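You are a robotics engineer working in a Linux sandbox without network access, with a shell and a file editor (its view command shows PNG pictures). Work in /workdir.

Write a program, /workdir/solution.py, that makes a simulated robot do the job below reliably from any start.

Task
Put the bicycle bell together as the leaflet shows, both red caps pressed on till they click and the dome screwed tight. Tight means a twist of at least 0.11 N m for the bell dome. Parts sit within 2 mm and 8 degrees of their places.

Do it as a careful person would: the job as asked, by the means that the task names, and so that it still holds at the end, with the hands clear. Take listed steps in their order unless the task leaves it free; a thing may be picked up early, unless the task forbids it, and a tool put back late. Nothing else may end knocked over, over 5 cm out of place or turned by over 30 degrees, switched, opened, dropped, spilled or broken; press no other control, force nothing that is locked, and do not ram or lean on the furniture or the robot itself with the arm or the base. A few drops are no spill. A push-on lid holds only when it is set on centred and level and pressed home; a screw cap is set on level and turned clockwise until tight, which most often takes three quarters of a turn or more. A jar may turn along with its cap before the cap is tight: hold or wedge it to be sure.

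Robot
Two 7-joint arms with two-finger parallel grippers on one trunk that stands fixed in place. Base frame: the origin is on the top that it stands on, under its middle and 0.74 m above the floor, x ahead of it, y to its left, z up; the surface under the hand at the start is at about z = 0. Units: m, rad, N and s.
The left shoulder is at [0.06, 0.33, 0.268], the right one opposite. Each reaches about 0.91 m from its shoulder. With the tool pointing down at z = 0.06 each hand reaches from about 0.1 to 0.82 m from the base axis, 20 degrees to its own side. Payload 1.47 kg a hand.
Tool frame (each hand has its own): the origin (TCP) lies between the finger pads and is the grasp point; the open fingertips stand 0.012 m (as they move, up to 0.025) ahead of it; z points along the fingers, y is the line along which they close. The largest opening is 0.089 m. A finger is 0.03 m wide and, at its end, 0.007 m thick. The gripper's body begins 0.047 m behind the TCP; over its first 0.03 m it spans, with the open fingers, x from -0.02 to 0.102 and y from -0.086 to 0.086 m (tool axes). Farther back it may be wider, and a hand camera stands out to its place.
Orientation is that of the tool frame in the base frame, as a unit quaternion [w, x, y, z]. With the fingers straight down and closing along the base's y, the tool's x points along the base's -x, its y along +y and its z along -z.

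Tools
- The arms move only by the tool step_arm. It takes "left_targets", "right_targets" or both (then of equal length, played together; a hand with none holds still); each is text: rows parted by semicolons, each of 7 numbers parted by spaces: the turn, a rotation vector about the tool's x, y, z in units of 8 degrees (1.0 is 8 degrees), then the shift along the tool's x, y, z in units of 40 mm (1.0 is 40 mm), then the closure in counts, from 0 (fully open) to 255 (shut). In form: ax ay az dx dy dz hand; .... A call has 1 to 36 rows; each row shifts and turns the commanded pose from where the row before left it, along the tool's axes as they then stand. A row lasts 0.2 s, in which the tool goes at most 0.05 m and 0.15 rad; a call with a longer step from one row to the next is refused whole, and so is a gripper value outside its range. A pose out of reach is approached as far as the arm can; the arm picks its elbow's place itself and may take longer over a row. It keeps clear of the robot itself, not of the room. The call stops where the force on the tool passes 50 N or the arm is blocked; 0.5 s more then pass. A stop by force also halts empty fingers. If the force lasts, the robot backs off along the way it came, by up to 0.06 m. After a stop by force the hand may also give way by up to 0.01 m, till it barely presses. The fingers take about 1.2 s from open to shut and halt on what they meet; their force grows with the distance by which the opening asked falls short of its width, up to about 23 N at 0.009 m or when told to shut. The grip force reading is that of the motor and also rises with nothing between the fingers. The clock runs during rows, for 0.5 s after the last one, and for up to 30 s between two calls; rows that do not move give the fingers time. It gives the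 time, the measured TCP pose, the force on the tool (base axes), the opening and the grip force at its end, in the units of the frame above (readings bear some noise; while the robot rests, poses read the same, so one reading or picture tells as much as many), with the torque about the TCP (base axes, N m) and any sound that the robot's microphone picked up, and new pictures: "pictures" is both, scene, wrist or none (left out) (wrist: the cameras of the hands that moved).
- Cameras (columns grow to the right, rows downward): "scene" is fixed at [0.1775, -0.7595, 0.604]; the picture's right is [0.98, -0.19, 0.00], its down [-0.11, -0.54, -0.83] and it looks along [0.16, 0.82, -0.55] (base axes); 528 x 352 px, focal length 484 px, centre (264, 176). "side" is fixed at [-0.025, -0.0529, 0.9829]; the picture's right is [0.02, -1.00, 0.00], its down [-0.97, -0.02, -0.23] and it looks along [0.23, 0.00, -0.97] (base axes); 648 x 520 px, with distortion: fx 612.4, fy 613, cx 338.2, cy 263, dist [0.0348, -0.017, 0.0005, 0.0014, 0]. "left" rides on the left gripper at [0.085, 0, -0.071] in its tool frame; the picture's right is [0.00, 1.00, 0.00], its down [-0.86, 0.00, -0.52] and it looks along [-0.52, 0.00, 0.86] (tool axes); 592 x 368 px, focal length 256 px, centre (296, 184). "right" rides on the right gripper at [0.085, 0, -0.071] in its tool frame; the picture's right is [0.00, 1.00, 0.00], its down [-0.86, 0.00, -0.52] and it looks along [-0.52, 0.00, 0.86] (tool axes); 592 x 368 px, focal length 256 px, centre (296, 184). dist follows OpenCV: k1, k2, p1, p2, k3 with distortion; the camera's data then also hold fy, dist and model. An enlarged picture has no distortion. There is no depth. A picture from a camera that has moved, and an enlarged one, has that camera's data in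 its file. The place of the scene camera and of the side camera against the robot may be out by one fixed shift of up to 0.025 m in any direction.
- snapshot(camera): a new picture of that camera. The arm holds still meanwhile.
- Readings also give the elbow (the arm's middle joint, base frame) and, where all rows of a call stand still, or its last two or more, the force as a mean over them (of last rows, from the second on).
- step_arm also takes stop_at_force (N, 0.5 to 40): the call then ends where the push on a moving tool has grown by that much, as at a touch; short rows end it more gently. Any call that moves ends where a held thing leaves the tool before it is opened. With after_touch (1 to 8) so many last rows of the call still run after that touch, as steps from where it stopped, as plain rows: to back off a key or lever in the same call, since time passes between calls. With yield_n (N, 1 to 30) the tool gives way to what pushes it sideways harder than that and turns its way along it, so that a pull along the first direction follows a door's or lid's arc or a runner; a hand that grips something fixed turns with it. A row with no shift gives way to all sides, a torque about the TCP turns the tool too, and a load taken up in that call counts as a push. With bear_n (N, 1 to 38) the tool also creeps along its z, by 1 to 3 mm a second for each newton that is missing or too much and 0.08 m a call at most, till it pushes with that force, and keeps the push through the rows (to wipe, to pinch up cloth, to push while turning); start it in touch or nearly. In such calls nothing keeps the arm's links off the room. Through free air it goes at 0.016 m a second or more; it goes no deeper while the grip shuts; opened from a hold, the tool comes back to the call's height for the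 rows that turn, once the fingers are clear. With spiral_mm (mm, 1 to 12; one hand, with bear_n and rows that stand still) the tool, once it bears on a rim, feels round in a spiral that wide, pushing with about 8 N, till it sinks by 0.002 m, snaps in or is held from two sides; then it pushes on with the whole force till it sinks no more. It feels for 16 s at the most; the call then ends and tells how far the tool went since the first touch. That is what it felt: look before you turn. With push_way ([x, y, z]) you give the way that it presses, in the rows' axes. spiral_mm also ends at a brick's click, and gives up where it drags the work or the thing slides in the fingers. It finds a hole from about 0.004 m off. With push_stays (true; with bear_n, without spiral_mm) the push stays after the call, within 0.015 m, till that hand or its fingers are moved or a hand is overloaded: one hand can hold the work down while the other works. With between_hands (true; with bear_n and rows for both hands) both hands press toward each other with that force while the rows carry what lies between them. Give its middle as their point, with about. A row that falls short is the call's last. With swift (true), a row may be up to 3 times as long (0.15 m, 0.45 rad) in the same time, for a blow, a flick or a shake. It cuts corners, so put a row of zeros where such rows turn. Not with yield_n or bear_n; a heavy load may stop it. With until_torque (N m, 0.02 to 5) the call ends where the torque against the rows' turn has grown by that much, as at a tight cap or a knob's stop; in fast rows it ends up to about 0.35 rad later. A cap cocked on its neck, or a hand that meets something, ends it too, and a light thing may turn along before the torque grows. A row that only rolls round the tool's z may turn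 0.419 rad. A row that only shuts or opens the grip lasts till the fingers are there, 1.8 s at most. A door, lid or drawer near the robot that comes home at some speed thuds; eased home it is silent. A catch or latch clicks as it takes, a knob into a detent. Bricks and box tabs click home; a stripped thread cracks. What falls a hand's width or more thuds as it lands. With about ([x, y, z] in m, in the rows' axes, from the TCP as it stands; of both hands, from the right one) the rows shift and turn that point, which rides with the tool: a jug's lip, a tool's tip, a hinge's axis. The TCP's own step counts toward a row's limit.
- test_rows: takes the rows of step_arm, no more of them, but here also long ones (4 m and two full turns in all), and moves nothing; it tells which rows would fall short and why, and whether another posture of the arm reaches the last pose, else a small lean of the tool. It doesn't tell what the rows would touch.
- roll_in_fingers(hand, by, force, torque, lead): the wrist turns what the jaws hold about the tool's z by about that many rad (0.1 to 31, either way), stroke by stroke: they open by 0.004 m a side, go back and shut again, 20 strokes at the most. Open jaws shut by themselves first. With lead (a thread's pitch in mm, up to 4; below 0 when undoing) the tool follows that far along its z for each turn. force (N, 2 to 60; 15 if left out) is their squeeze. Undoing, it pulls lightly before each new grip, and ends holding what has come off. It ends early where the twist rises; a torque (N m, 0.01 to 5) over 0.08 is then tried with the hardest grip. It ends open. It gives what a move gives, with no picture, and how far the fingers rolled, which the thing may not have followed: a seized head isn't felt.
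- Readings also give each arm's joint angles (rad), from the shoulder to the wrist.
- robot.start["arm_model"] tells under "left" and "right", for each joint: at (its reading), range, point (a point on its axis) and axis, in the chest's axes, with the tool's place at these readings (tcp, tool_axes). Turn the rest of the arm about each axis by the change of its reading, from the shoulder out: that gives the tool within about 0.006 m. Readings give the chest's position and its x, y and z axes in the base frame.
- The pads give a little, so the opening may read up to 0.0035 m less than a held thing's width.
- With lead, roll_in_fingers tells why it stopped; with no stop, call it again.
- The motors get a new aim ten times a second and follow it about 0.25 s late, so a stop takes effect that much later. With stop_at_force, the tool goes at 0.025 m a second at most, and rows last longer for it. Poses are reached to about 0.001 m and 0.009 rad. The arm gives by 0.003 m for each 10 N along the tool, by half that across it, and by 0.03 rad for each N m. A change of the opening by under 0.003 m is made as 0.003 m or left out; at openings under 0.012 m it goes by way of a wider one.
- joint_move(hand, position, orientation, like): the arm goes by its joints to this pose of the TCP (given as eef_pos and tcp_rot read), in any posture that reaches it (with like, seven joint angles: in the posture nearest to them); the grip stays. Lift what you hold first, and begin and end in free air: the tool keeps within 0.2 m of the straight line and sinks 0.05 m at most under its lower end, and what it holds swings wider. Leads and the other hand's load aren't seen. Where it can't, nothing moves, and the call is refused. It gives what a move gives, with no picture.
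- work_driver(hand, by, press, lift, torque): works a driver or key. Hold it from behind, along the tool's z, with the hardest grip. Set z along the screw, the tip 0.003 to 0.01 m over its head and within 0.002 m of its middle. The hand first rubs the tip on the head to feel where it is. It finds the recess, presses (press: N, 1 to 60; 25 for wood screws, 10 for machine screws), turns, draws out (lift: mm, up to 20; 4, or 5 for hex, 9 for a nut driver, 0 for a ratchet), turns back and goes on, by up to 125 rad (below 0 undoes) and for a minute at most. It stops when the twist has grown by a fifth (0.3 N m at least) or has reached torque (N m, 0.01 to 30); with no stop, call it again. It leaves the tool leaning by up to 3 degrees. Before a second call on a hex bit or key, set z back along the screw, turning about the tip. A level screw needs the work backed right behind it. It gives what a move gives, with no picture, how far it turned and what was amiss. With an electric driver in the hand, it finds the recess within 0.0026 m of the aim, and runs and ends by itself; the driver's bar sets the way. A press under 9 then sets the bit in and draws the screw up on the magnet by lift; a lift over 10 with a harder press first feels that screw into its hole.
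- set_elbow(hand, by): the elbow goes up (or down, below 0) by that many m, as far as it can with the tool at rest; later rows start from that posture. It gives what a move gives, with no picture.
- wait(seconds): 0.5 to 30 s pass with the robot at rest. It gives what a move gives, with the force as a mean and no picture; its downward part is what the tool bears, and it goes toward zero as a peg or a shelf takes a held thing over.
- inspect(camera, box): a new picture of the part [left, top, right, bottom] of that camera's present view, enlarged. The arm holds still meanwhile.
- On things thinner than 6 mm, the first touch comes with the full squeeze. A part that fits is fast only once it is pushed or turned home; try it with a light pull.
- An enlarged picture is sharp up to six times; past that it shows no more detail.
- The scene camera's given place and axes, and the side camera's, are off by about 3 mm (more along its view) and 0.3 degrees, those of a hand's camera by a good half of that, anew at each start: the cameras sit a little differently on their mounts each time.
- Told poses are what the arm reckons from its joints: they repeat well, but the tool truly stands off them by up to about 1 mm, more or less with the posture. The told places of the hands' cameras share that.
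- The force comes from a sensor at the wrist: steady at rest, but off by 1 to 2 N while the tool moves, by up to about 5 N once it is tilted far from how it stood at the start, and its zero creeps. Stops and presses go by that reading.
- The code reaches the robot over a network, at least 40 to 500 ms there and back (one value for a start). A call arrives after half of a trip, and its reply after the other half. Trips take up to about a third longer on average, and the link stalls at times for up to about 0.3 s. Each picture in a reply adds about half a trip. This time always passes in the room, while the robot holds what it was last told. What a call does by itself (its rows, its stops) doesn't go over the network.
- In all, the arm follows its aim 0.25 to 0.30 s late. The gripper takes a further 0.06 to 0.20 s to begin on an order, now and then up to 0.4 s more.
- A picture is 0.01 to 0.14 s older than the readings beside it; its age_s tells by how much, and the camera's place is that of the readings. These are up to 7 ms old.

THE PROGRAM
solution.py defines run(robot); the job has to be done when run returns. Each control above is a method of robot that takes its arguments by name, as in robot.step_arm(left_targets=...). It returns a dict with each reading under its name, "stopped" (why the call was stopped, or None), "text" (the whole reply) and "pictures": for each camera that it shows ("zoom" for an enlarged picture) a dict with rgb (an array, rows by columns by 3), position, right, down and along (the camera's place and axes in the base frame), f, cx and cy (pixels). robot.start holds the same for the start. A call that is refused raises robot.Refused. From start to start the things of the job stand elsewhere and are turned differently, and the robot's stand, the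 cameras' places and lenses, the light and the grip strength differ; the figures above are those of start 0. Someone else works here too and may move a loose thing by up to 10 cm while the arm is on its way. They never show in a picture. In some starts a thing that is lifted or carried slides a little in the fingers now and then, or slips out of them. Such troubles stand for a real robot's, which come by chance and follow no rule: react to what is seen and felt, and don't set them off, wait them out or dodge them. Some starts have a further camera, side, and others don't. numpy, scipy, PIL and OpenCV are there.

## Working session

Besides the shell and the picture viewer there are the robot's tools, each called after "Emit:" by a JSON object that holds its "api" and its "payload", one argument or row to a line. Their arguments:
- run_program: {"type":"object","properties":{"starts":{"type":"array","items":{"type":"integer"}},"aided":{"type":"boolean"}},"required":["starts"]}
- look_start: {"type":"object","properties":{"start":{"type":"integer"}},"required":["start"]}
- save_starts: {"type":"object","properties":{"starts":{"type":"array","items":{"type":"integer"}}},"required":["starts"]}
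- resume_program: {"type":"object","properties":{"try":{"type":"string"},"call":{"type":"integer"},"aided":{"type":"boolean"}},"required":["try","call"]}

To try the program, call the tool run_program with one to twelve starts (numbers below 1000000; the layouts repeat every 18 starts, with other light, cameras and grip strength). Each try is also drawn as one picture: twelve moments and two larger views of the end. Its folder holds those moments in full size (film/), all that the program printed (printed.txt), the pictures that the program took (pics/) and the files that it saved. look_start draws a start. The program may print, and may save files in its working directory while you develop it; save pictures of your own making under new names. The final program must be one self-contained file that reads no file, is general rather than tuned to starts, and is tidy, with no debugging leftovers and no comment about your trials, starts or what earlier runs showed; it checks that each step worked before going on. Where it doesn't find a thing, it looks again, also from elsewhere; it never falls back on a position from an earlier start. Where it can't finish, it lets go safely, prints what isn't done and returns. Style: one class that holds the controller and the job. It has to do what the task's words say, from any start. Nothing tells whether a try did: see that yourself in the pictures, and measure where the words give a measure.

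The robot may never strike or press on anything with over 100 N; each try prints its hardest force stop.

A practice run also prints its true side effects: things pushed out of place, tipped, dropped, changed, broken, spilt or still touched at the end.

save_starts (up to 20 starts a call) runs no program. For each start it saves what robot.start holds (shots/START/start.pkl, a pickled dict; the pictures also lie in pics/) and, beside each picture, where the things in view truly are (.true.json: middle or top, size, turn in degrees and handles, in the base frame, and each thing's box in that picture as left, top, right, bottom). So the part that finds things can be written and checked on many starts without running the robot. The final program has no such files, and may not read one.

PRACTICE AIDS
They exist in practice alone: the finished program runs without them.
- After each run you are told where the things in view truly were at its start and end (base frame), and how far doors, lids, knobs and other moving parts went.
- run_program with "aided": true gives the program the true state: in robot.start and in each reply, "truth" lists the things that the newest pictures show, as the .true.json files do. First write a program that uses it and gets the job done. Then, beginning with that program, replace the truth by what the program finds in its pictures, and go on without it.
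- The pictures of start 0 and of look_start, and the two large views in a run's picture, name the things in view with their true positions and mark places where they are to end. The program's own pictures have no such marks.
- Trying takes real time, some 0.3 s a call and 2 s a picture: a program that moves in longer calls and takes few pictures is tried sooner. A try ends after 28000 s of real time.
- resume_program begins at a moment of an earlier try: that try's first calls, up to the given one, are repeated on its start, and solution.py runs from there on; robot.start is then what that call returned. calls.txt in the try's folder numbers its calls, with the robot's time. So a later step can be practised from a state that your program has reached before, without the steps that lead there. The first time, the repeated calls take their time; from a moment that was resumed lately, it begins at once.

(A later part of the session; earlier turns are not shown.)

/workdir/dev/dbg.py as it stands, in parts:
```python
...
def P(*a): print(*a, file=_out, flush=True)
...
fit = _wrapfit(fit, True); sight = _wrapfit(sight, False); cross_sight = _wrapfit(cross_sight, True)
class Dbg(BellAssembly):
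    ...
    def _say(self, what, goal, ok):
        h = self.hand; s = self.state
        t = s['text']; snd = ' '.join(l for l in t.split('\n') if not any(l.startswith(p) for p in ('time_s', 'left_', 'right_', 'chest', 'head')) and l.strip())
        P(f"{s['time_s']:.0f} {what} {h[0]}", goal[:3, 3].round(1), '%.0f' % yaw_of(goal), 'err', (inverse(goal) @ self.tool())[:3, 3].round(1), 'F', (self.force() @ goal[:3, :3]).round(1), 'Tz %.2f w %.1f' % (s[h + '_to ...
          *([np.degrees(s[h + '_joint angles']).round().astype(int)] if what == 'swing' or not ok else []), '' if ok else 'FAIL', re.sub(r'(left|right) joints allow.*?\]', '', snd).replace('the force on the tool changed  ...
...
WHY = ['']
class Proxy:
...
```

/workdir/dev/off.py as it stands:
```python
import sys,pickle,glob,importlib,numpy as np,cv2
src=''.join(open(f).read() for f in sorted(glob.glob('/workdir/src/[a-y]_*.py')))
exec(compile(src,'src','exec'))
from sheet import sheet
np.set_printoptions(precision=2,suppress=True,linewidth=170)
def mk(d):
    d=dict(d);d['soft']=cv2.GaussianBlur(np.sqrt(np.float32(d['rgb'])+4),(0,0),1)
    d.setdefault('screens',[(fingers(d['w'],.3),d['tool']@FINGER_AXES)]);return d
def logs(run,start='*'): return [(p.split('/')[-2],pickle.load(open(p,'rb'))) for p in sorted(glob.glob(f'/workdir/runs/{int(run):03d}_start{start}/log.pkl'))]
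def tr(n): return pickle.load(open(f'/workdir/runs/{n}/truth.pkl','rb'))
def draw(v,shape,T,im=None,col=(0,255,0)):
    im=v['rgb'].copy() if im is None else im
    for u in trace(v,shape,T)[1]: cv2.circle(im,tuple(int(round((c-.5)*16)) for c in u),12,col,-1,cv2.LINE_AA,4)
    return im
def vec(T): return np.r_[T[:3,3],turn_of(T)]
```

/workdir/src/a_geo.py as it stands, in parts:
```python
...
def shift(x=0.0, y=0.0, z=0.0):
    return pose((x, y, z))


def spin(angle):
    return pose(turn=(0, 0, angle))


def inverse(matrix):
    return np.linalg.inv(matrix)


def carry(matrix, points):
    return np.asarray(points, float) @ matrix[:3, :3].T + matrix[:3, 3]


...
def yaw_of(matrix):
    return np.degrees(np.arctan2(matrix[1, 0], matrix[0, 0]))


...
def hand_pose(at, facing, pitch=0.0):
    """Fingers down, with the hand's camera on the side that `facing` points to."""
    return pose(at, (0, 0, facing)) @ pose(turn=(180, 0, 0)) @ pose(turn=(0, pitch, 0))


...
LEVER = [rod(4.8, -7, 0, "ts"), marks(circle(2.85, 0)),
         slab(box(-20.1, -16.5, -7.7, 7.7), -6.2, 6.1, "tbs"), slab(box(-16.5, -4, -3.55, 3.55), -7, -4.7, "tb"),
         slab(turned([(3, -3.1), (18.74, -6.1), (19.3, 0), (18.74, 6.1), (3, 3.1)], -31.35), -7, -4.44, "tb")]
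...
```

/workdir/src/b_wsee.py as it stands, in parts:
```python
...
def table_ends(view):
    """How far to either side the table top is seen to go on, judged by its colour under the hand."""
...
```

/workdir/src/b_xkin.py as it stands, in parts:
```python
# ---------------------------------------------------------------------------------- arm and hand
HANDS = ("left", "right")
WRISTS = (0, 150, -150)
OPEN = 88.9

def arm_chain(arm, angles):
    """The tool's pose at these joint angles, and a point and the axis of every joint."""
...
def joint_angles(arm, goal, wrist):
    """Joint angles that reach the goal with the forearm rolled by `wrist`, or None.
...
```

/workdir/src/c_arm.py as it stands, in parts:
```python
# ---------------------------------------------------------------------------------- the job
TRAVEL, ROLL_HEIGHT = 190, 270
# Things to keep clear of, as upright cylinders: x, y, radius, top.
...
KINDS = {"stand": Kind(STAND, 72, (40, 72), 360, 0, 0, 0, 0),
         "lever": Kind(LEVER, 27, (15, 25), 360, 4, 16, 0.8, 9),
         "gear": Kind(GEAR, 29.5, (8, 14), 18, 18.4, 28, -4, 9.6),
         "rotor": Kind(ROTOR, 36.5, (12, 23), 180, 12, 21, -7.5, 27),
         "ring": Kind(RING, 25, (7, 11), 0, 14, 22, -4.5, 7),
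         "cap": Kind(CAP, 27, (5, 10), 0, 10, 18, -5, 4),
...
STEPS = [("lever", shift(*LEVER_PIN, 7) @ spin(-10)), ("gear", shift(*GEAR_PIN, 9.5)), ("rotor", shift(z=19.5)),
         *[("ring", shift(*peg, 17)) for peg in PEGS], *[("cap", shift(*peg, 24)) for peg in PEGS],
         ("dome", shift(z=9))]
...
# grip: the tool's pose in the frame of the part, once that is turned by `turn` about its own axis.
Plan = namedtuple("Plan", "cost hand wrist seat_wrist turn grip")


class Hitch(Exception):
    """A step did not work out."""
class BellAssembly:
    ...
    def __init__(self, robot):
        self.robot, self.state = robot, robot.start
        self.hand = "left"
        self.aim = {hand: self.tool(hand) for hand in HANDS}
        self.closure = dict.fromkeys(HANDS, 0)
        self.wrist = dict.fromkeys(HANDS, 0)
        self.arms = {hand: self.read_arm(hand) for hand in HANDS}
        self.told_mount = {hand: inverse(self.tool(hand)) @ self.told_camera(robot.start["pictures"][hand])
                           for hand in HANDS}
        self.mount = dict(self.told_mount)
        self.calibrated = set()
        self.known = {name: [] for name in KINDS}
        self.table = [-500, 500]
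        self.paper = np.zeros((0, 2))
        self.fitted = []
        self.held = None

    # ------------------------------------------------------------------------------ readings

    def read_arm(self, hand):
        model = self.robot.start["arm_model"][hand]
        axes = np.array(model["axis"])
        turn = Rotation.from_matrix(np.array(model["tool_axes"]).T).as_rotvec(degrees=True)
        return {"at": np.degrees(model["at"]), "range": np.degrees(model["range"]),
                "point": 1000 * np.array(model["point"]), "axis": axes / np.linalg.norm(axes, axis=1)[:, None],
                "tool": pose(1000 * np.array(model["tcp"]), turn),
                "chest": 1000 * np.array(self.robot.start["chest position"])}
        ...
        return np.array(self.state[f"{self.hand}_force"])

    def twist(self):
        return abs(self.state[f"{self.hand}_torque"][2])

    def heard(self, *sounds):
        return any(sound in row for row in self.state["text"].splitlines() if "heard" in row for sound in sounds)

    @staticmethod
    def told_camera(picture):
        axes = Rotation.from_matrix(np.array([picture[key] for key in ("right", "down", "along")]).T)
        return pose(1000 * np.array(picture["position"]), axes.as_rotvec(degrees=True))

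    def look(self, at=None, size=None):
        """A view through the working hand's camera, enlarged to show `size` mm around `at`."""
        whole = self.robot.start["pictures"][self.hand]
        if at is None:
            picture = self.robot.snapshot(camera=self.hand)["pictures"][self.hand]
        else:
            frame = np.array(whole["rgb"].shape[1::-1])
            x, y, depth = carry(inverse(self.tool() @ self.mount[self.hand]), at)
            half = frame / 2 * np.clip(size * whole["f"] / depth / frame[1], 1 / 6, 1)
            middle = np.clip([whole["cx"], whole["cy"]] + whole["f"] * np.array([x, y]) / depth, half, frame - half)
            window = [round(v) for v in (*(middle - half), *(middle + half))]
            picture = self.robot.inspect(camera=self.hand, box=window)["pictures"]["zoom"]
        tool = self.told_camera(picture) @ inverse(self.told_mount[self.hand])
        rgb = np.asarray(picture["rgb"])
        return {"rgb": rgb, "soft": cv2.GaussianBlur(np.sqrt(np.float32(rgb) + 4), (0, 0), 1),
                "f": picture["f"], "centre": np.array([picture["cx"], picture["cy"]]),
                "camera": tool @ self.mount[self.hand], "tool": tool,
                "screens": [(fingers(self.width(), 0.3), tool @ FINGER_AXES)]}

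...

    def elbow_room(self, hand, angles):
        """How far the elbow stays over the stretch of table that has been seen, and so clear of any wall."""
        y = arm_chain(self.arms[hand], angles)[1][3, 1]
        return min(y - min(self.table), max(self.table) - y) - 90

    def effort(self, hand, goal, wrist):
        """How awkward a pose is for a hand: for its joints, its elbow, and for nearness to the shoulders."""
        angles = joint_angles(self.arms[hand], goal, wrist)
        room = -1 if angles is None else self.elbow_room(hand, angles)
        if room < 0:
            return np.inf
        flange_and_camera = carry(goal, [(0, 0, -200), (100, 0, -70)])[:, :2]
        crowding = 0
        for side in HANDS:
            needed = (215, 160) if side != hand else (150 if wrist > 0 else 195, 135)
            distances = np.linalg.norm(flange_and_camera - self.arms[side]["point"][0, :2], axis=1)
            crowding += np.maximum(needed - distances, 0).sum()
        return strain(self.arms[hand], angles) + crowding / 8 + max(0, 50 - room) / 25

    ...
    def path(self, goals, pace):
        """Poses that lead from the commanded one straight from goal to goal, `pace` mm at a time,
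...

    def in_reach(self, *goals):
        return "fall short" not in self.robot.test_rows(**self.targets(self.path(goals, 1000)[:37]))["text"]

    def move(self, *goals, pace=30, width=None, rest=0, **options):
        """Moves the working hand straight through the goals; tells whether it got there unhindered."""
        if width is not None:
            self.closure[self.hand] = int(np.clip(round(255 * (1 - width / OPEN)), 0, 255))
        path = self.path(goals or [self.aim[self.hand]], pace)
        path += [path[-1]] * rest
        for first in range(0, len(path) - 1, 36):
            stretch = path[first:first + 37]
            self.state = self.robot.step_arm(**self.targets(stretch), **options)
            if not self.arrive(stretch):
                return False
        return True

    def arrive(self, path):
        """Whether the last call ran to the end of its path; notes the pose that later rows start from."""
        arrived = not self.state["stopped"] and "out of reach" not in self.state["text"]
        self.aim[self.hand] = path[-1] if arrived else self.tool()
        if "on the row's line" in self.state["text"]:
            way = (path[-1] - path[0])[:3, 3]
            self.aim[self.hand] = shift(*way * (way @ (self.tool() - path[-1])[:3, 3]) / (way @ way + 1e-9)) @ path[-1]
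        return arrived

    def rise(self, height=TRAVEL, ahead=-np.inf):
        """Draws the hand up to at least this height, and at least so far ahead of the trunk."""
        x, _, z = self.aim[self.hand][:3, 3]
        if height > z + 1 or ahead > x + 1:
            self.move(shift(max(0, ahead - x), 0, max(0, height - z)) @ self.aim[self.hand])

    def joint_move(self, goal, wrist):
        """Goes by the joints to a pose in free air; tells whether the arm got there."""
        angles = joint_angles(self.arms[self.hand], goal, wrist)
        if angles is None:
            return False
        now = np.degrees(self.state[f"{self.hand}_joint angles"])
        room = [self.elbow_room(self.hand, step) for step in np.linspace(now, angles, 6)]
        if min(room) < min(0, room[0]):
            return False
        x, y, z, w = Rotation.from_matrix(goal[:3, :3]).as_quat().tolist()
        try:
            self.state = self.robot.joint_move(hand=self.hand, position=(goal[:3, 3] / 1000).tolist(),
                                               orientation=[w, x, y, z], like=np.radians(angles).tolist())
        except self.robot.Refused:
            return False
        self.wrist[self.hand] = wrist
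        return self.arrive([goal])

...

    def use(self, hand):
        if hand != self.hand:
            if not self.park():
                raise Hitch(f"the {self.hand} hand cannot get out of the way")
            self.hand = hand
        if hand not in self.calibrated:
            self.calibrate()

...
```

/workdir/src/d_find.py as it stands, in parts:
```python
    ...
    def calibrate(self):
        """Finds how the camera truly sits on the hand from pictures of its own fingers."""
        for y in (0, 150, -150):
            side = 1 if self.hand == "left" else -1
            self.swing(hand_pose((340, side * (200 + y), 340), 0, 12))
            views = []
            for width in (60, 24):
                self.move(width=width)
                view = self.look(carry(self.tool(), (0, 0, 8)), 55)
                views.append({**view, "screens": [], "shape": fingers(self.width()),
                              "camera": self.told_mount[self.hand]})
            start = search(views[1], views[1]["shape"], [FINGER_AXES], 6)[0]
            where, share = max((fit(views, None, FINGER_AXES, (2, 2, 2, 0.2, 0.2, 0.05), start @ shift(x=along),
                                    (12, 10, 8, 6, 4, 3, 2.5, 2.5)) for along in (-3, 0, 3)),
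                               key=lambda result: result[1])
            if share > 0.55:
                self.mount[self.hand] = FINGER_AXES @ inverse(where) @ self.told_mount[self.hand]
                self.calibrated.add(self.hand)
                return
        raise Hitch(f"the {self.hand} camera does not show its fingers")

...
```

```bash
cd /workdir/dev; cat > lev.py <<'E'
from off import *
import sys
for name,L in logs(sys.argv[1],sys.argv[2]):
    stand=None; ims=[]
    for i,d in enumerate(L):
        for f in d['fits']:
            if f[0]=='stand' and f[2]>.5: stand=f[1]
        if d['name']=='check':
            v=mk(d); seat=stand@STEPS[0][1]
            v['screens']=v['screens']+[(KINDS[n].shape,stand@s) for n,s in STEPS[1:len(ims)+1]]
            w,q=max((fit([v],LEVER,seat@spin(a),(.5,.5,.5,2,2,8)) for a in range(-20,21,5)),key=lambda r:r[1])
            print(name,i,vec(inverse(seat)@w),round(q,2))
            ims.append(draw(v,LEVER,w))
    W=np.vstack([np.hstack([cv2.resize(m,(444,276)) for m in (ims+[ims[0]*0]*3)[k:k+3]]) for k in range(0,len(ims),3)])
    cv2.imwrite('/workdir/v/a.png',W[...,::-1])
E
python3 lev.py 22 15; python3 lev.py 22 1
```

```text
022_start15 33 [-0.19 -0.02  0.23  0.45 -2.73  0.63] 0.79
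022_start15 41 [-0.19  0.3  -0.27  0.85 -0.98  5.31] 0.69
022_start15 49 [-0.27 -0.23 -0.09  0.22 -3.19  5.61] 0.77
022_start15 59 [ 0.55 -0.8   0.08  3.19 -0.86  3.68] 0.46
022_start15 67 [-0.79  0.44 -0.02  1.06 -3.66  4.93] 0.55
022_start15 75 [ -0.52   0.1    0.17  -0.54   0.34 -19.65] 0.08
022_start15 83 [-0.41  0.4  -0.22  0.84 -3.73  5.32] 0.6
022_start15 95 [ 0.51 -0.13  0.04  2.86 -5.01  7.82] 0.77
022_start1 26 [-0.39  0.09  0.56 -0.72  0.68  0.83] 0.79
022_start1 34 [ -0.41   0.44  -0.37   3.25  -4.11 -15.37] 0.55
022_start1 42 [ -0.17  -0.38   0.19   1.77  -1.02 -15.77] 0.84
022_start1 50 [ -0.49   0.16   0.17   0.69  -4.48 -14.19] 0.51
022_start1 60 [ -0.3    0.24   0.32   1.21  -3.36 -14.66] 0.71
022_start1 68 [ -0.06  -0.34   0.1    3.94  -3.94 -14.3 ] 0.73
022_start1 76 [ -0.4    0.27   0.31   0.54  -3.34 -14.17] 0.4
022_start1 84 [ -0.11   0.29   0.34   0.69  -3.39 -14.38] 0.88
```

View /workdir/v/a.png

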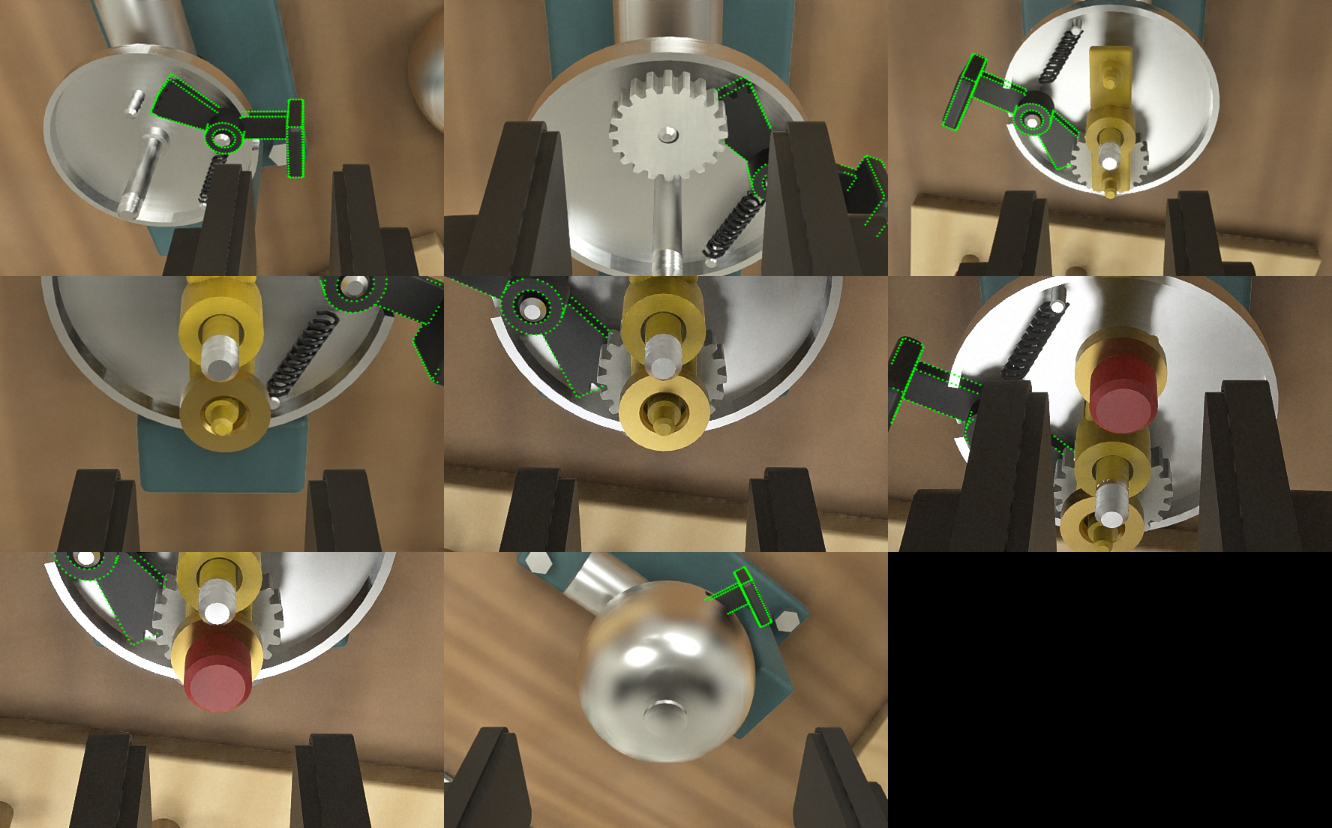

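```bash
cd /workdir/runs; for s in 1 15 4 13; do cut -c1-330 022_start$s/trace.txt | sed -n '/== place gear/,/SEATED gear/p' | grep -v "q 0.[0-4]" | tail -n +5; echo; done; cd ../dev; for s in 0 4 13; do python3 lev.py 22 $s | head -3; done;  for s in 0 2 4 9; do python3 lev.py 20 $s | head -3; done
```

```text
85 move l [235.2 -82.4 132.5] -90 err [0.  0.2 0.1] F [-0.1 -0.1  0.1] Tz 0.00 w 18.4  
   fit gear v[32] at [234.84 -73.98 112.39] yaw 0.0 tilt 0.4 q 0.71 d [-0.   -0.28  0.28 -0.23  0.09  0.01]
   cross_sight stand v[30, 31] at [234.89 -59.94  71.67] yaw 0.6 tilt 0.1 q 0.77 d [-0.24 -0.04  0.53  0.05  0.01  0.5 ]
87 move l [235.1 -82.2 113.8] -90 err [-0.3  0.1 -0. ] F [-0.1 -0.1 -0.1] Tz 0.00 w 18.4  
91 move l [235.1 -82.2 100.7] -90 err [ 0.5 -0.4 -0.8] F [ 0.3 -0.1 -0.4] Tz 0.00 w 18.4  
   fit gear v[33] at [235.33 -74.46  81.54] yaw 0.1 tilt 0.4 q 0.77 d [-0.01 -0.16  0.15 -0.39  0.06  0.02]
92 move l [235.1 -82.2 100.7] -90 err [ 0.1 -0.2 -0.6] F [ 1.2  0.5 -2. ] Tz -0.02 w 27.9  
94 move l [235.1 -82.2 132.3] -90 err [0.2 0.1 0.1] F [-0.  -0.1  0.2] Tz 0.00 w 28.6  
   sight gear v[34] at [234.6  -74.85  81.43] yaw -0.1 tilt 0.0 q 0.81 d [-0.44 -0.91  0.26 -0.04 -0.02 -0.61]
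SEATED gear [-0.44 -0.91  0.26] [-0.  -0.  -0.6] 0.81

90 move l [234.8  17.4 133.1] -90 err [0.3 0.2 0.4] F [-0.2  0.2  0.2] Tz -0.01 w 18.0  
   fit gear v[39] at [234.88  25.58 112.35] yaw 0.1 tilt 0.4 q 0.72 d [-0.01 -0.19  0.18 -0.13 -0.14 -0.21]
   cross_sight stand v[37, 38] at [235.01  40.6   71.11] yaw 1.0 tilt 0.1 q 0.72 d [ 0.16  0.24 -0.07  0.05  0.01  0.83]
92 move l [235.2  17.7 113.8] -90 err [ 0.3 -0.1 -0.1] F [-0.   0.   0.2] Tz -0.01 w 18.0  
94 move l [235.2  17.7 100.7] -90 err [ 0.5  0.2 -9. ] F [0.3 0.6 0.5] Tz -0.01 w 18.0 [ 55 -10   6 150   2  40 -31] FAIL  stopped in row 7 (left hand): touch
112 spiral l [235.2  17.8 109.7] -90 err [0.2 0.5 8. ] F [12.7  8.  -4.7] Tz 0.06 w 18.0   the left tool went since the first touch: [-0.0005, 0.0004, -0.0001]
   fit gear v[40] at [235.09  25.75  81.01] yaw -3.0 tilt 0.2 q 0.78 d [-0.05 -0.05  0.21  0.43 -0.11 -1.07]
   fit gear v[40] at [235.09  25.75  81.  ] yaw -3.0 tilt 0.2 q 0.78 d [-0.04 -0.05  0.21  0.46 -0.1   4.91]
114 move l [234.7  17.5 101.7] -92 err [-0.1  0.1  0.1] F [-0.  -0.1  0.3] Tz -0.02 w 28.1  
115 move l [234.7  17.5 133.3] -92 err [-6.9 -1.5  4.8] F [0.1 0.3 0.4] Tz -0.01 w 28.1  
   sight gear v[41] at [234.89  25.17  81.76] yaw 11.8 tilt 0.7 q 0.79 d [-0.38 -1.42  1.14  0.67 -0.05 10.84]
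SEATED gear [-0.38 -1.42  1.14] [ 0.7 -0.1 10.8] 0.79

86 move r [235.3 -84.3 132.9] 90 err [-0.1 -0.5 -0.1] F [-0.3 -0.1 -0. ] Tz 0.01 w 18.0  
   fit gear v[33] at [235.17 -73.86 113.53] yaw 0.0 tilt 0.2 q 0.76 d [-0.03  0.37  0.48  0.03 -0.06  0.15]
   cross_sight stand v[31, 32] at [235.26 -60.51  70.15] yaw -0.0 tilt 0.1 q 0.86 d [-0.28 -0.15 -1.37 -0.05 -0.05  0.16]
88 move r [235.1 -84.8 112. ] 90 err [-0.5 -0.   0.2] F [-0.2  0.  -0.2] Tz 0.01 w 18.0  
91 move r [235.1 -84.8  98.9] 90 err [ 0.7 -0.  -6.1] F [ 0.6 -0.3 -0.9] Tz 0.01 w 18.0 [ 49 -22   6 161   4  40 -38] FAIL  stopped in row 10 (right hand): touch
98 spiral r [235.1 -84.8 105. ] 90 err [ 0.5 -0.4  3.6] F [-0.6  1.2 -0.8] Tz 0.00 w 18.0 [ 49 -22   6 162   4  39 -38] FAIL  the right tool went since the first touch: [-0.0005, 0.0001, 0.0002] stopped in row 1 (right hand): it sank and bears again, or is held from two sides; the commanded pose is now the measured one
   fit gear v[34] at [235.06 -73.34  81.87] yaw 0.6 tilt 0.9 q 0.70 d [ 0.01  0.17  0.21  0.09 -0.14  0.1 ]
99 move r [234.7 -84.2 101.4] 90 err [-0.1 -0.2  0.2] F [-0.5  0.1  0.2] Tz 0.01 w 27.9  
100 move r [234.7 -84.2 133. ] 90 err [ 0.4 -0.1 -0.2] F [-0.5  0.1  0.3] Tz 0.01 w 27.9  
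   sight gear v[35] at [235.18 -73.37  81.85] yaw 1.0 tilt 0.4 q 0.72 d [-0.09  1.14  2.2  -0.31 -0.24  1.04]
SEATED gear [-0.09  1.14  2.2 ] [-0.3 -0.2  1. ] 0.72

101 move l [234.8 466.6 132.7] 90 err [ 0.2 -0.2  0.1] F [ 0.6 -0.  -0.5] Tz 0.00 w 17.9  
   fit gear v[34] at [234.47 476.38 112.47] yaw -4.8 tilt 0.2 q 0.69 d [-0.01  0.24  0.22  0.14 -0.15 -4.75]
   fit gear v[34] at [234.47 476.38 112.46] yaw -4.8 tilt 0.2 q 0.69 d [-0.04  0.23  0.21  0.15 -0.11  1.24]
   cross_sight stand v[32, 33] at [234.92 490.46  71.74] yaw -0.0 tilt 0.0 q 0.85 d [-0.04  0.36  0.46  0.01 -0.01  0.2 ]
104 move l [234.9 466.8 114. ] 90 err [ 0.  -0.2 -0.1] F [ 0.   0.5 -0.4] Tz 0.00 w 17.9  
108 move l [234.9 466.8 100.9] 90 err [ 0.   0.2 -0.7] F [-0.3 -0.1 -3. ] Tz -0.01 w 17.9  
   fit gear v[35] at [234.97 477.02  81.57] yaw -4.8 tilt 0.1 q 0.62 d [-0.02  0.15  0.19  0.03  0.03  0.03]
109 move l [234.9 466.8 100.9] 90 err [ 0.1  0.5 -0.3] F [-0.   1.  -2.5] Tz 0.00 w 28.1  
111 move l [234.9 466.8 132.5] 90 err [-0.  -0.1 -0.6] F [ 0.2  0.1 -0.4] Tz 0.00 w 28.1  
   sight gear v[36] at [235.3  477.08  81.81] yaw -4.6 tilt 0.2 q 0.72 d [ 0.38  0.62  0.57  0.18 -0.03 -4.54]
SEATED gear [0.38 0.62 0.57] [ 0.2 -0.  -4.5] 0.72

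022_start0 33 [-0.18 -0.4   0.01  0.47 -1.71 -0.72] 0.87
022_start0 41 [-0.92 -0.09 -0.13  0.22 -2.99 -0.59] 0.73
022_start0 49 [-0.32 -0.17 -0.18  0.24 -2.39 -0.78] 0.78
022_start4 27 [-0.25 -0.42  0.11  1.79 -4.07 -1.49] 0.82
022_start4 35 [-0.02 -0.49  0.31 -0.04 -3.95 -0.26] 0.71
022_start4 43 [ 0.1  -0.46 -0.32  0.19 -3.1  -0.44] 0.79
022_start13 28 [-0.24 -0.42  0.2   2.07 -2.31 -1.35] 0.82
022_start13 36 [ 0.26 -0.2  -0.22  0.63 -2.74 -0.22] 0.71
022_start13 44 [ 0.05 -0.49 -0.25  0.34 -2.92 -0.52] 0.78
020_start0 23 [-0.48 -0.27  0.3   2.11 -2.63 -1.74] 0.81
020_start0 31 [-0.16 -0.08  0.06  0.48 -2.7  -0.49] 0.75
020_start0 39 [ 0.18 -0.28 -0.26  0.27 -2.99 -0.34] 0.8
020_start2 26 [-0.04 -0.72  0.11  1.   -3.23 -1.25] 0.84
020_start2 34 [-0.27 -0.12 -0.42  0.46 -3.36 -0.66] 0.68
020_start2 42 [ 0.29 -0.16 -0.44  0.42 -2.5  -1.1 ] 0.8
020_start4 22 [-0.32 -0.47  0.14  2.05 -1.94 -0.67] 0.83
020_start4 30 [-0.05 -0.22  0.01  0.22 -3.92  0.8 ] 0.76
020_start4 40 [-0.07 -0.26 -0.28  0.08 -3.21  0.52] 0.78
020_start9 29 [-0.14 -0.67  0.11  2.3  -2.13  3.87] 0.73
020_start9 37 [-0.17 -0.27 -0.08  0.53 -3.7   3.79] 0.75
020_start9 45 [-0.51  0.03 -0.06  0.17 -3.35  3.61] 0.78
```

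```bash
cd /workdir; python3 - <<'E'
def sub(p,a,b):
    s=open(p).read(); assert s.count(a)==1,(p,a,s.count(a)); open(p,'w').write(s.replace(a,b))
def cut(p,a,b,new):
    s=open(p).read(); i=s.index(a); j=s.index(b,i) if b else len(s); open(p,'w').write(s[:i]+new+s[j:])
p='src/c_arm.py'
sub(p,'''        self.wrist = dict.fromkeys(HANDS, 0)
''','')
sub(p,'''        self.held = None

    # ------------------------------------------------------------------------------ readings
''','''        self.held = None
        self.sounds = ""

    # ------------------------------------------------------------------------------ readings

    def call(self, control, **arguments):
        """Calls one of the robot's controls and notes any sound that comes with the reply."""
        reply = getattr(self.robot, control)(**arguments)
        self.sounds += " ".join(row for row in reply["text"].splitlines() if "heard" in row)
        return reply
''')
cut(p,"    def heard(self","    @staticmethod\n    def told_camera",'''    def angles(self):
        return np.degrees(self.state[f"{self.hand}_joint angles"])

    def wrist(self):
        return min(WRISTS, key=lambda wrist: abs(wrist - self.angles()[4]))

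''')
sub(p,'self.robot.snapshot(camera=self.hand)','self.call("snapshot", camera=self.hand)')
sub(p,'self.robot.inspect(camera=self.hand, box=window)','self.call("inspect", camera=self.hand, box=window)')
sub(p,'self.robot.test_rows(**self','self.call("test_rows", **self')
sub(p,'self.robot.step_arm(**self','self.call("step_arm", **self')
cut(p,"    def elbow_room(self","    def effort(",'''    def room(self, hand, angles):
        """How far elbow and hand stay over the stretch of table that has been seen, and so clear of any wall."""
        tool, joints, _ = arm_chain(self.arms[hand], angles)
        ys = np.vstack([joints[3:], carry(tool, [(0, 0, 0), (70, 0, -70)])])[:, 1]
        return min(ys.min() - min(self.table), max(self.table) - ys.max()) - 90

''')
sub(p,"self.elbow_room(hand, angles)\n        if room","self.room(hand, angles)\n        if room")
sub(p,'''        self.aim[self.hand] = path[-1] if arrived else self.tool()
''','''        self.aim[self.hand] = path[-1] if arrived else self.tool()
        if self.held and "left the tool" in self.state["text"]:
            raise Hitch(f"the {self.held.name} has slipped out of the fingers")
''')
cut(p,"    def joint_move(self","    def use(self",'''    def joint_move(self, *route):
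        """Goes through these postures in free air if there is room all the way; tells whether it got there."""
        legs = zip([self.angles(), *route], route)
        room = [self.room(self.hand, angles) for leg in legs for angles in np.linspace(*leg, 6)]
        if min(room) < min(0, room[0]):
            return False
        for angles in route:
            goal = arm_chain(self.arms[self.hand], angles)[0]
            x, y, z, w = Rotation.from_matrix(goal[:3, :3]).as_quat().tolist()
            try:
                self.state = self.call("joint_move", hand=self.hand, position=(goal[:3, 3] / 1000).tolist(),
                                       orientation=[w, x, y, z], like=np.radians(angles).tolist())
            except self.robot.Refused:
                return False
            if not self.arrive([goal]):
                return False
        return True

    def roll_over(self, wrist):
        """Rolls the forearm to this posture, high over the table and in steps that keep the swing known."""
        for x, y in ((330, 250), (330, 120), (330, 380), (400, 150), (400, 300), (380, 30)):
            station = (x, y * SIDE[self.hand], ROLL_HEIGHT)
            ends = [joint_angles(self.arms[self.hand], hand_pose(station, 180 * bool(roll)), roll)
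                    for roll in (self.wrist(), wrist)]
            if all(end is not None for end in ends) and self.joint_move(*np.linspace(*ends, 4)):
                return True
        return False

    def swing(self, goal, wrist=0):
        """Carries the hand through free air to above the goal, or to a roomier pose near that."""
        goal = shift(z=max(0, TRAVEL - goal[2, 3])) @ goal
        self.rise(140)
        self.rise(TRAVEL, ahead=170)
        for roll in (0, wrist):
            if self.wrist() not in (wrist, roll) and not self.roll_over(roll):
                return False
        for start in ((TRAVEL, 170), (TRAVEL + 60, 260)):
            self.rise(*start)
            for ahead, above in ((0, 0), (0, 60), (50, 30), (100, 50), (50, 100), (150, 100)):
                gate = shift(ahead, 0, above) @ goal
                if (self.effort(self.hand, gate, wrist) < 4 + ahead / 50
                        and self.joint_move(joint_angles(self.arms[self.hand], gate, wrist))):
                    return True
        return False

    def park(self):
        """Puts the working hand high on its own side, clear of the work and of the other arm."""
        return self.swing(hand_pose((300, 370 * SIDE[self.hand], 520), 0))

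''')
sub(p,"TRAVEL, ROLL_HEIGHT = 190, 270","TRAVEL, ROLL_HEIGHT = 190, 290")
sub(p,'''Plan = namedtuple("Plan", "cost hand wrist seat_wrist turn grip")
''','''Plan = namedtuple("Plan", "cost hand wrist seat_wrist turn grip")
# where: the part's pose in the tool frame; origin: the hand's pose when it took the part.
Held = namedtuple("Held", "name where plan origin")
''')
sub('src/b_xkin.py','HANDS = ("left", "right")\n','HANDS = ("left", "right")\nSIDE = {"left": 1, "right": -1}\n')
sub('src/d_find.py','''            side = 1 if self.hand == "left" else -1
            self.swing(hand_pose((340, side * (200 + y), 340), 0, 12))''','''            self.swing(hand_pose((340, SIDE[self.hand] * (200 + y), 340), 0, 12))''')
p='dev/dbg.py'
cut(p,"    def joint_move(self, goal, wrist):","    def in_reach",'''    def joint_move(self, *route):
        t = self.state['time_s']; WHY[0] = 'own'; ok = super().joint_move(*route); goal = arm_chain(self.arms[self.hand], route[-1])[0]
        if t != self.state['time_s']: self._say('swing', goal, ok)
        if not ok: P('   refused', self.hand, goal[:3, 3].round(), round(yaw_of(goal)), route[-1].round(), len(route), WHY[0])
        return ok
    def call(self, control, **a):
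        r = super().call(control, **a)
        if 'heard' in r['text'] and control not in ('step_arm', 'joint_move'): P('   HEARD in', control, [l for l in r['text'].splitlines() if 'heard' in l])
        return r
''')
sub(p,"self.wrist[self.hand]","self.wrist()")
E
cat > dev/x_roll.py <<'E'
class Dbg2(Dbg):
    def run(self):
        for self.hand in ("right", "left"):
            self.rise(400); self.park(); self.table += table_ends(self.look())
        for h in HANDS:
            self.hand = h
            for a, b in ((0, 150), (150, 0), (0, -150), (-150, 0)):
                pass
            for w, at, f in ((150, (170, 190, 190), 0), (0, (235, 60, 190), 90), (-150, (200, 150, 190), 170), (150, (170, 230, 190), 120), (-150, (235, -30, 200), -90), (0, (235, 0, 200), -90)):
                P('>>', h, w, self.swing(hand_pose((at[0], at[1] * SIDE[h], at[2]), f * -SIDE[h]), w))
            self.park()
def run(robot):
    try: Dbg2(Proxy(robot)).run()
    except Exception: P(traceback.format_exc()); print(traceback.format_exc().splitlines()[-1])
E
dev/mk2.sh dev/dbg.py dev/x_roll.py
```

```text
(no output)
```

Emit:
{"api": "run_program", "payload": {
  "starts": [0]
}}

```text
start 0: the program ran to its end; ended at 182 s after 85 calls; force stops 0; side effects: none; picture: runs/023_start0/film.png
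truly, at the start (base frame, m): thumb lever middle [0.3, 0.122, 0.027], turned -97.0 degrees; white gear middle [0.239, 0.132, 0.025], turned -97.0 degrees; yellow striker rotor middle [0.192, 0.138, 0.029], turned -97.0 degrees; brass striker ring middle [0.2, -0.179, 0.024], turned -95.0 degrees; brass striker ring middle [0.195, -0.231, 0.024], turned -95.0 degrees; red peg cap middle [0.154, -0.175, 0.024], turned -95.0 degrees; red peg cap middle [0.149, -0.227, 0.024], turned -95.0 degrees; bell dome middle [0.102, -0.016, 0.015], turned 172.0 degrees; rusty sprocket middle [0.293, -0.372, 0.026], turned -90.0 degrees; bell leaflet middle [0.499, -0.132, 0.133], turned -88.0 degrees; black sprocket middle [0.217, -0.336, 0.026], turned -90.0 degrees; red knurled ring middle [0.293, -0.452, 0.026], turned -90.0 degrees; gold sprocket middle [0.217, -0.412, 0.026], turned -90.0 degrees; sprocket board middle [0.255, -0.412, 0.014], turned -90.0 degrees; dome board middle [0.214, -0.207, 0.013], turned -95.0 degrees; gear board middle [0.251, 0.13, 0.014], turned -97.0 degrees
truly, at the end (base frame, m): thumb lever middle [0.3, 0.122, 0.027], turned -97.0 degrees; white gear middle [0.239, 0.132, 0.025], turned -97.0 degrees; yellow striker rotor middle [0.192, 0.138, 0.029], turned -97.0 degrees; brass striker ring middle [0.2, -0.179, 0.024], turned -95.0 degrees; brass striker ring middle [0.195, -0.231, 0.024], turned -95.0 degrees; red peg cap middle [0.154, -0.175, 0.024], turned -95.0 degrees; red peg cap middle [0.149, -0.227, 0.024], turned -95.0 degrees; bell dome middle [0.102, -0.016, 0.015], turned 172.0 degrees
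```

```bash
cd /workdir/runs; sed 's/err \[[^]]*\] F \[[^]]*\] Tz [^ ]* //' 023_start0/trace.txt | cut -c1-200
```

```text
1 move r [ 352.5 -300.   400. ] -180 w 88.9  
5 swing r [ 300. -370.  520.] 0 w 88.9 [ -9 -31   0  95   0 116  -9]  
6 move l [386.1  67.1 400. ] 180 w 88.9  
10 swing l [300. 370. 520.] 0 w 88.9 [ -8 -31  -1  95   0 116  -9]  
   refused left [330. 250. 290.] 180 [107. -34. -61. 119. 150. -81.  56.] 4 own
18 swing l [330.  120.  289.9] 180 w 88.9 [146 -29 -82 105 150 -81  71]  
22 swing l [270. 190. 240.] -0 w 88.9 [ 116  -35  -56  131  150  -73 -105]  
>> left 150 True
   refused left [330. 250. 290.] 0 [ 17. -39.   0. 141.   0.  79.  17.] 4 own
33 swing l [330. 120. 290.] 0 w 88.9 [ 37 -27   1 132   1  74  37]  
35 swing l [235.   60.  189.9] -90 w 88.9 [ 56 -27   1 149   0  58 -33]  
>> left 0 True
43 swing l [330. 250. 290.] -180 w 88.9 [ -72  -33   61  119 -151  -80  -21]  
45 swing l [200. 150. 190.] -170 w 88.9 [ -23  -34   54  141 -150  -64   21]  
>> left -150 True
53 swing l [330. 250. 290.] -0 w 88.9 [ 16 -39   1 141   0  79  16]  
   refused left [330. 250. 290.] 180 [107. -34. -61. 119. 150. -81.  56.] 4 own
62 swing l [330.  120.  289.9] 180 w 88.9 [145 -30 -82 106 151 -80  70]  
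64 swing l [320. 230. 290.] -120 w 88.9 [107 -31 -59 119 153 -79 117]  
>> left 150 True
   refused left [330. 250. 290.] 0 [ 17. -39.   0. 141.   0.  79.  17.] 4 own
71 swing l [330. 120. 290.] 0 w 88.9 [ 36 -27   1 132   1  74  37]  
80 swing l [330. 250. 290.] -180 w 88.9 [ -72  -33   60  119 -151  -80  -22]  
82 swing l [234.9 -30.  200.1] 90 w 88.9 [ -67  -31  112  102 -150  -68  -54]  
>> left -150 True
90 swing l [330. 250. 290.] -0 w 88.9 [ 16 -40   1 141   0  79  16]  
94 swing l [235.    0.  199.9] 90 w 88.9 [ 61 -17   1 139   1  58 152]  
>> left 0 True
98 swing l [300. 370. 520.] 0 w 88.9 [ -9 -31   0  95   0 116  -9]  
106 swing r [ 330. -250.  290.] -180 w 88.9 [104 -32 -61 119 152 -80  53]  
109 swing r [ 170. -190.  190.] 0 w 88.9 [120 -42 -42 151 151 -67 -81]  
>> right 150 True
119 swing r [ 330. -250.  290.] -0 w 88.9 [ 16 -39   0 141   0  79  16]  
121 swing r [235.  -60.  189.9] 90 w 88.9 [ 56 -27   1 149   1  58 -34]  
>> right 0 True
128 swing r [ 330. -250.  290.] 180 w 88.9 [ -72  -33   61  119 -151  -80  -22]  
130 swing r [ 200. -150.  190.] 170 w 88.9 [ -23  -34   54  141 -150  -63   21]  
>> right -150 True
138 swing r [ 330. -250.  290.] -0 w 88.9 [ 16 -40   1 141   1  79  16]  
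145 swing r [ 330. -250.  290.] -180 w 88.9 [104 -32 -60 119 152 -80  54]  
   refused right [ 170. -230.  190.] 120 [113. -51. -38. 156. 150. -71. 158.] 1 it found no way there; nothing moved
148 swing r [ 220. -230.  220.] 120 w 88.9 [100 -41 -41 145 153 -71 136]  
>> right 150 True
156 swing r [ 330. -250.  290.] -0 w 88.9 [ 16 -39   1 141   0  79  16]  
163 swing r [ 330. -250.  290.] 180 w 88.9 [ -72  -33   60  119 -151  -80  -22]  
166 swing r [234.9  30.  200.1] -90 w 88.9 [ -68  -30  113  102 -150  -69  -54]  
>> right -150 True
175 swing r [ 330. -250.  290.] -0 w 88.9 [ 16 -39   1 141   0  78  16]  
178 swing r [235.   -0.  199.9] -90 w 88.9 [ 61 -16   1 138   0  58 152]  
>> right 0 True
182 swing r [ 300. -370.  520.] 0 w 88.9 [ -9 -31   0  95   0 116  -9]  
```

```bash
cd /workdir/runs; cut -c1-200 022_start1/trace.txt | sed -n '/== place cap/,/SEATED cap/p' | grep -v "refused\|no reach" | head -30; grep -n "" 022_start4/calls.txt | tail -20 | head -8
```

```text
== place cap [  -7.03   -0.01   20.25 -127.25 -127.13   -0.09]
252 move r [ 170.  -177.5  190. ] 18 err [-0.1  0.1 -0.5] F [-0.1 -0.3  0.1] Tz -0.02 w 9.9  
254 move r [ 250.  -177.5  270. ] 18 err [ 0.2 -0.2  0.2] F [ 0.  -0.4 -0.3] Tz -0.01 w 9.9  
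257 move r [ 380.  -177.5  420. ] 18 err [-10.2  -3.6  11.2] F [-0.2 -0.3 -0.2] Tz -0.01 w 9.9 [ 156  -11 -118   80  170  -95 -161] FAIL right hand out of reach, approached as far as the arm can: row 
259 move r [ 380.  -177.2  420. ] 18 err [-5.2 -1.2  8.1] F [-0.2 -0.4 -0.1] Tz -0.01 w 9.9 [ 175   -9 -143   78  175  -95 -167] FAIL right hand out of reach, approached as far as the arm can: row 1 (
263 swing r [175.1 -67.8 270. ] 90 err [ 0.1 -0.5 -0.4] F [ 0.5 -0.3 -0.7] Tz -0.02 w 9.9 [ 157  -34  -63  121  149  -78 -165]  
264 move r [175.1 -67.8 210.9] 90 err [ 0.2 -0.2  0.1] F [-0.1 -0.1 -0.3] Tz -0.01 w 9.9  
267 move r [235.  -37.6 141.9] 90 err [ 0.1 -0.3 -0.2] F [ 0.1 -0.1 -0.2] Tz -0.01 w 9.9  
   fit cap v[66] at [235.   -44.95 122.19] yaw 0.4 tilt 0.2 q 0.90 d [ 0.01 -0.08 -0.05  0.2   0.01  0.  ]
   cross_sight stand v[64, 65] at [235.06 -60.33  71.51] yaw -0.0 tilt 0.0 q 0.64 d [-0.07 -0.17 -0.17 -0.02  0.02 -0.27]
   sight rotor v[64] at [235.09 -60.36  91.1 ] yaw 0.4 tilt 0.8 q 0.86 d [ 0.03 -0.01  0.09 -0.09  0.76 24.46]
269 move r [234.9 -37.7 122.8] 90 err [-0.  -0.5 -0.1] F [-0.  -0.1 -0.2] Tz -0.01 w 9.9  
272 move r [234.9 -37.7 115.3] 90 err [ 0.2  0.3 -1. ] F [ 1.4  0.  -2.7] Tz -0.01 w 9.9  
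   fit cap v[67] at [235.21 -44.65  96.05] yaw 0.4 tilt 0.3 q 0.88 d [-0.    0.13  0.14 -0.28 -0.28 -0.  ]
274 move r [234.9 -37.5 113.8] 90 err [ 0.5  0.8 -2. ] F [ 1.3 -0.2 -3.3] Tz -0.01 w 9.9  
275 move r [234.6 -37.3 112.3] 90 err [ 0.8  1.  -2.9] F [ 0.4 -0.3 -4.7] Tz -0.01 w 9.9  
277 move r [234.3 -37.2 110.8] 90 err [ 1.   1.5 -3.5] F [-0.8 -0.1 -5.2] Tz 0.00 w 9.9  
279 move r [233.8 -37.3 109.3] 90 err [ 0.9  2.1 -4.9] F [-0.  -0.2 -8.2] Tz -0.01 w 9.9  
280 move r [233.4 -37.3 107.8] 90 err [ 1.1  2.5 -6.1] F [ -0.3  -0.2 -12.3] Tz -0.01 w 9.9  
282 move r [232.9 -37.4 106.3] 90 err [ 1.   2.9 -7.7] F [ -0.9  -0.7 -12.6] Tz -0.02 w 9.9   heard: snap
284 move r [235.  -37.6 115.8] 90 err [ 0.6  1.3 -1.6] F [ 0.  -0.6 -0. ] Tz -0.02 w 9.9  
286 move r [235.  -37.7 115.8] 90 err [ 0.7  1.3 -1.5] F [ 0.2 -0.3 -0.1] Tz 0.00 w 17.7  
287 move r [235.  -37.7 141.8] 90 err [ 0.6  2.2 -1.5] F [0.1 0.  0.1] Tz -0.01 w 17.7  
   sight cap v[68] at [236.88 -44.57  95.28] yaw -0.0 tilt 0.1 q 0.92 d [ 1.8   0.27 -0.23 -0.06  0.08  0.  ]
SEATED cap [ 1.8   0.27 -0.23] [-0.1  0.1  0. ] 0.92
== place cap [   7.34   -0.01   19.7  -127.1  -127.26    0.43]
313 move r [ 249.1 -167.2  190. ] -174 err [-0.   0.1 -0.2] F [-0.2  0.1 -0.1] Tz -0.01 w 9.5  
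316 swing r [ 235.1 -153.1  210.2] 90 err [-0.2  0.3 -0.4] F [0.2 0.  0.1] Tz -0.01 w 9.5 [ -36  -34   58  135 -149  -68   94]  
317 move r [ 235.1 -153.1  210.2] 90 err [-0.2  0.1 -0.1] F [ 0.3 -0.2  0.3] Tz -0.01 w 9.5  
320 move r [235.1 -83.1 141.2] 90 err [-0.4 -0.2  0.2] F [ 0.2  0.1 -0. ] Tz 0.00 w 9.5  
198:198 246.1 s step_arm
199:199 246.2 s inspect
200:200 248.5 s step_arm
201:201 248.6 s inspect
202:202 248.8 s inspect
203:203 250.5 s step_arm
204:204 253.1 s step_arm
205:205 253.2 s inspect
```

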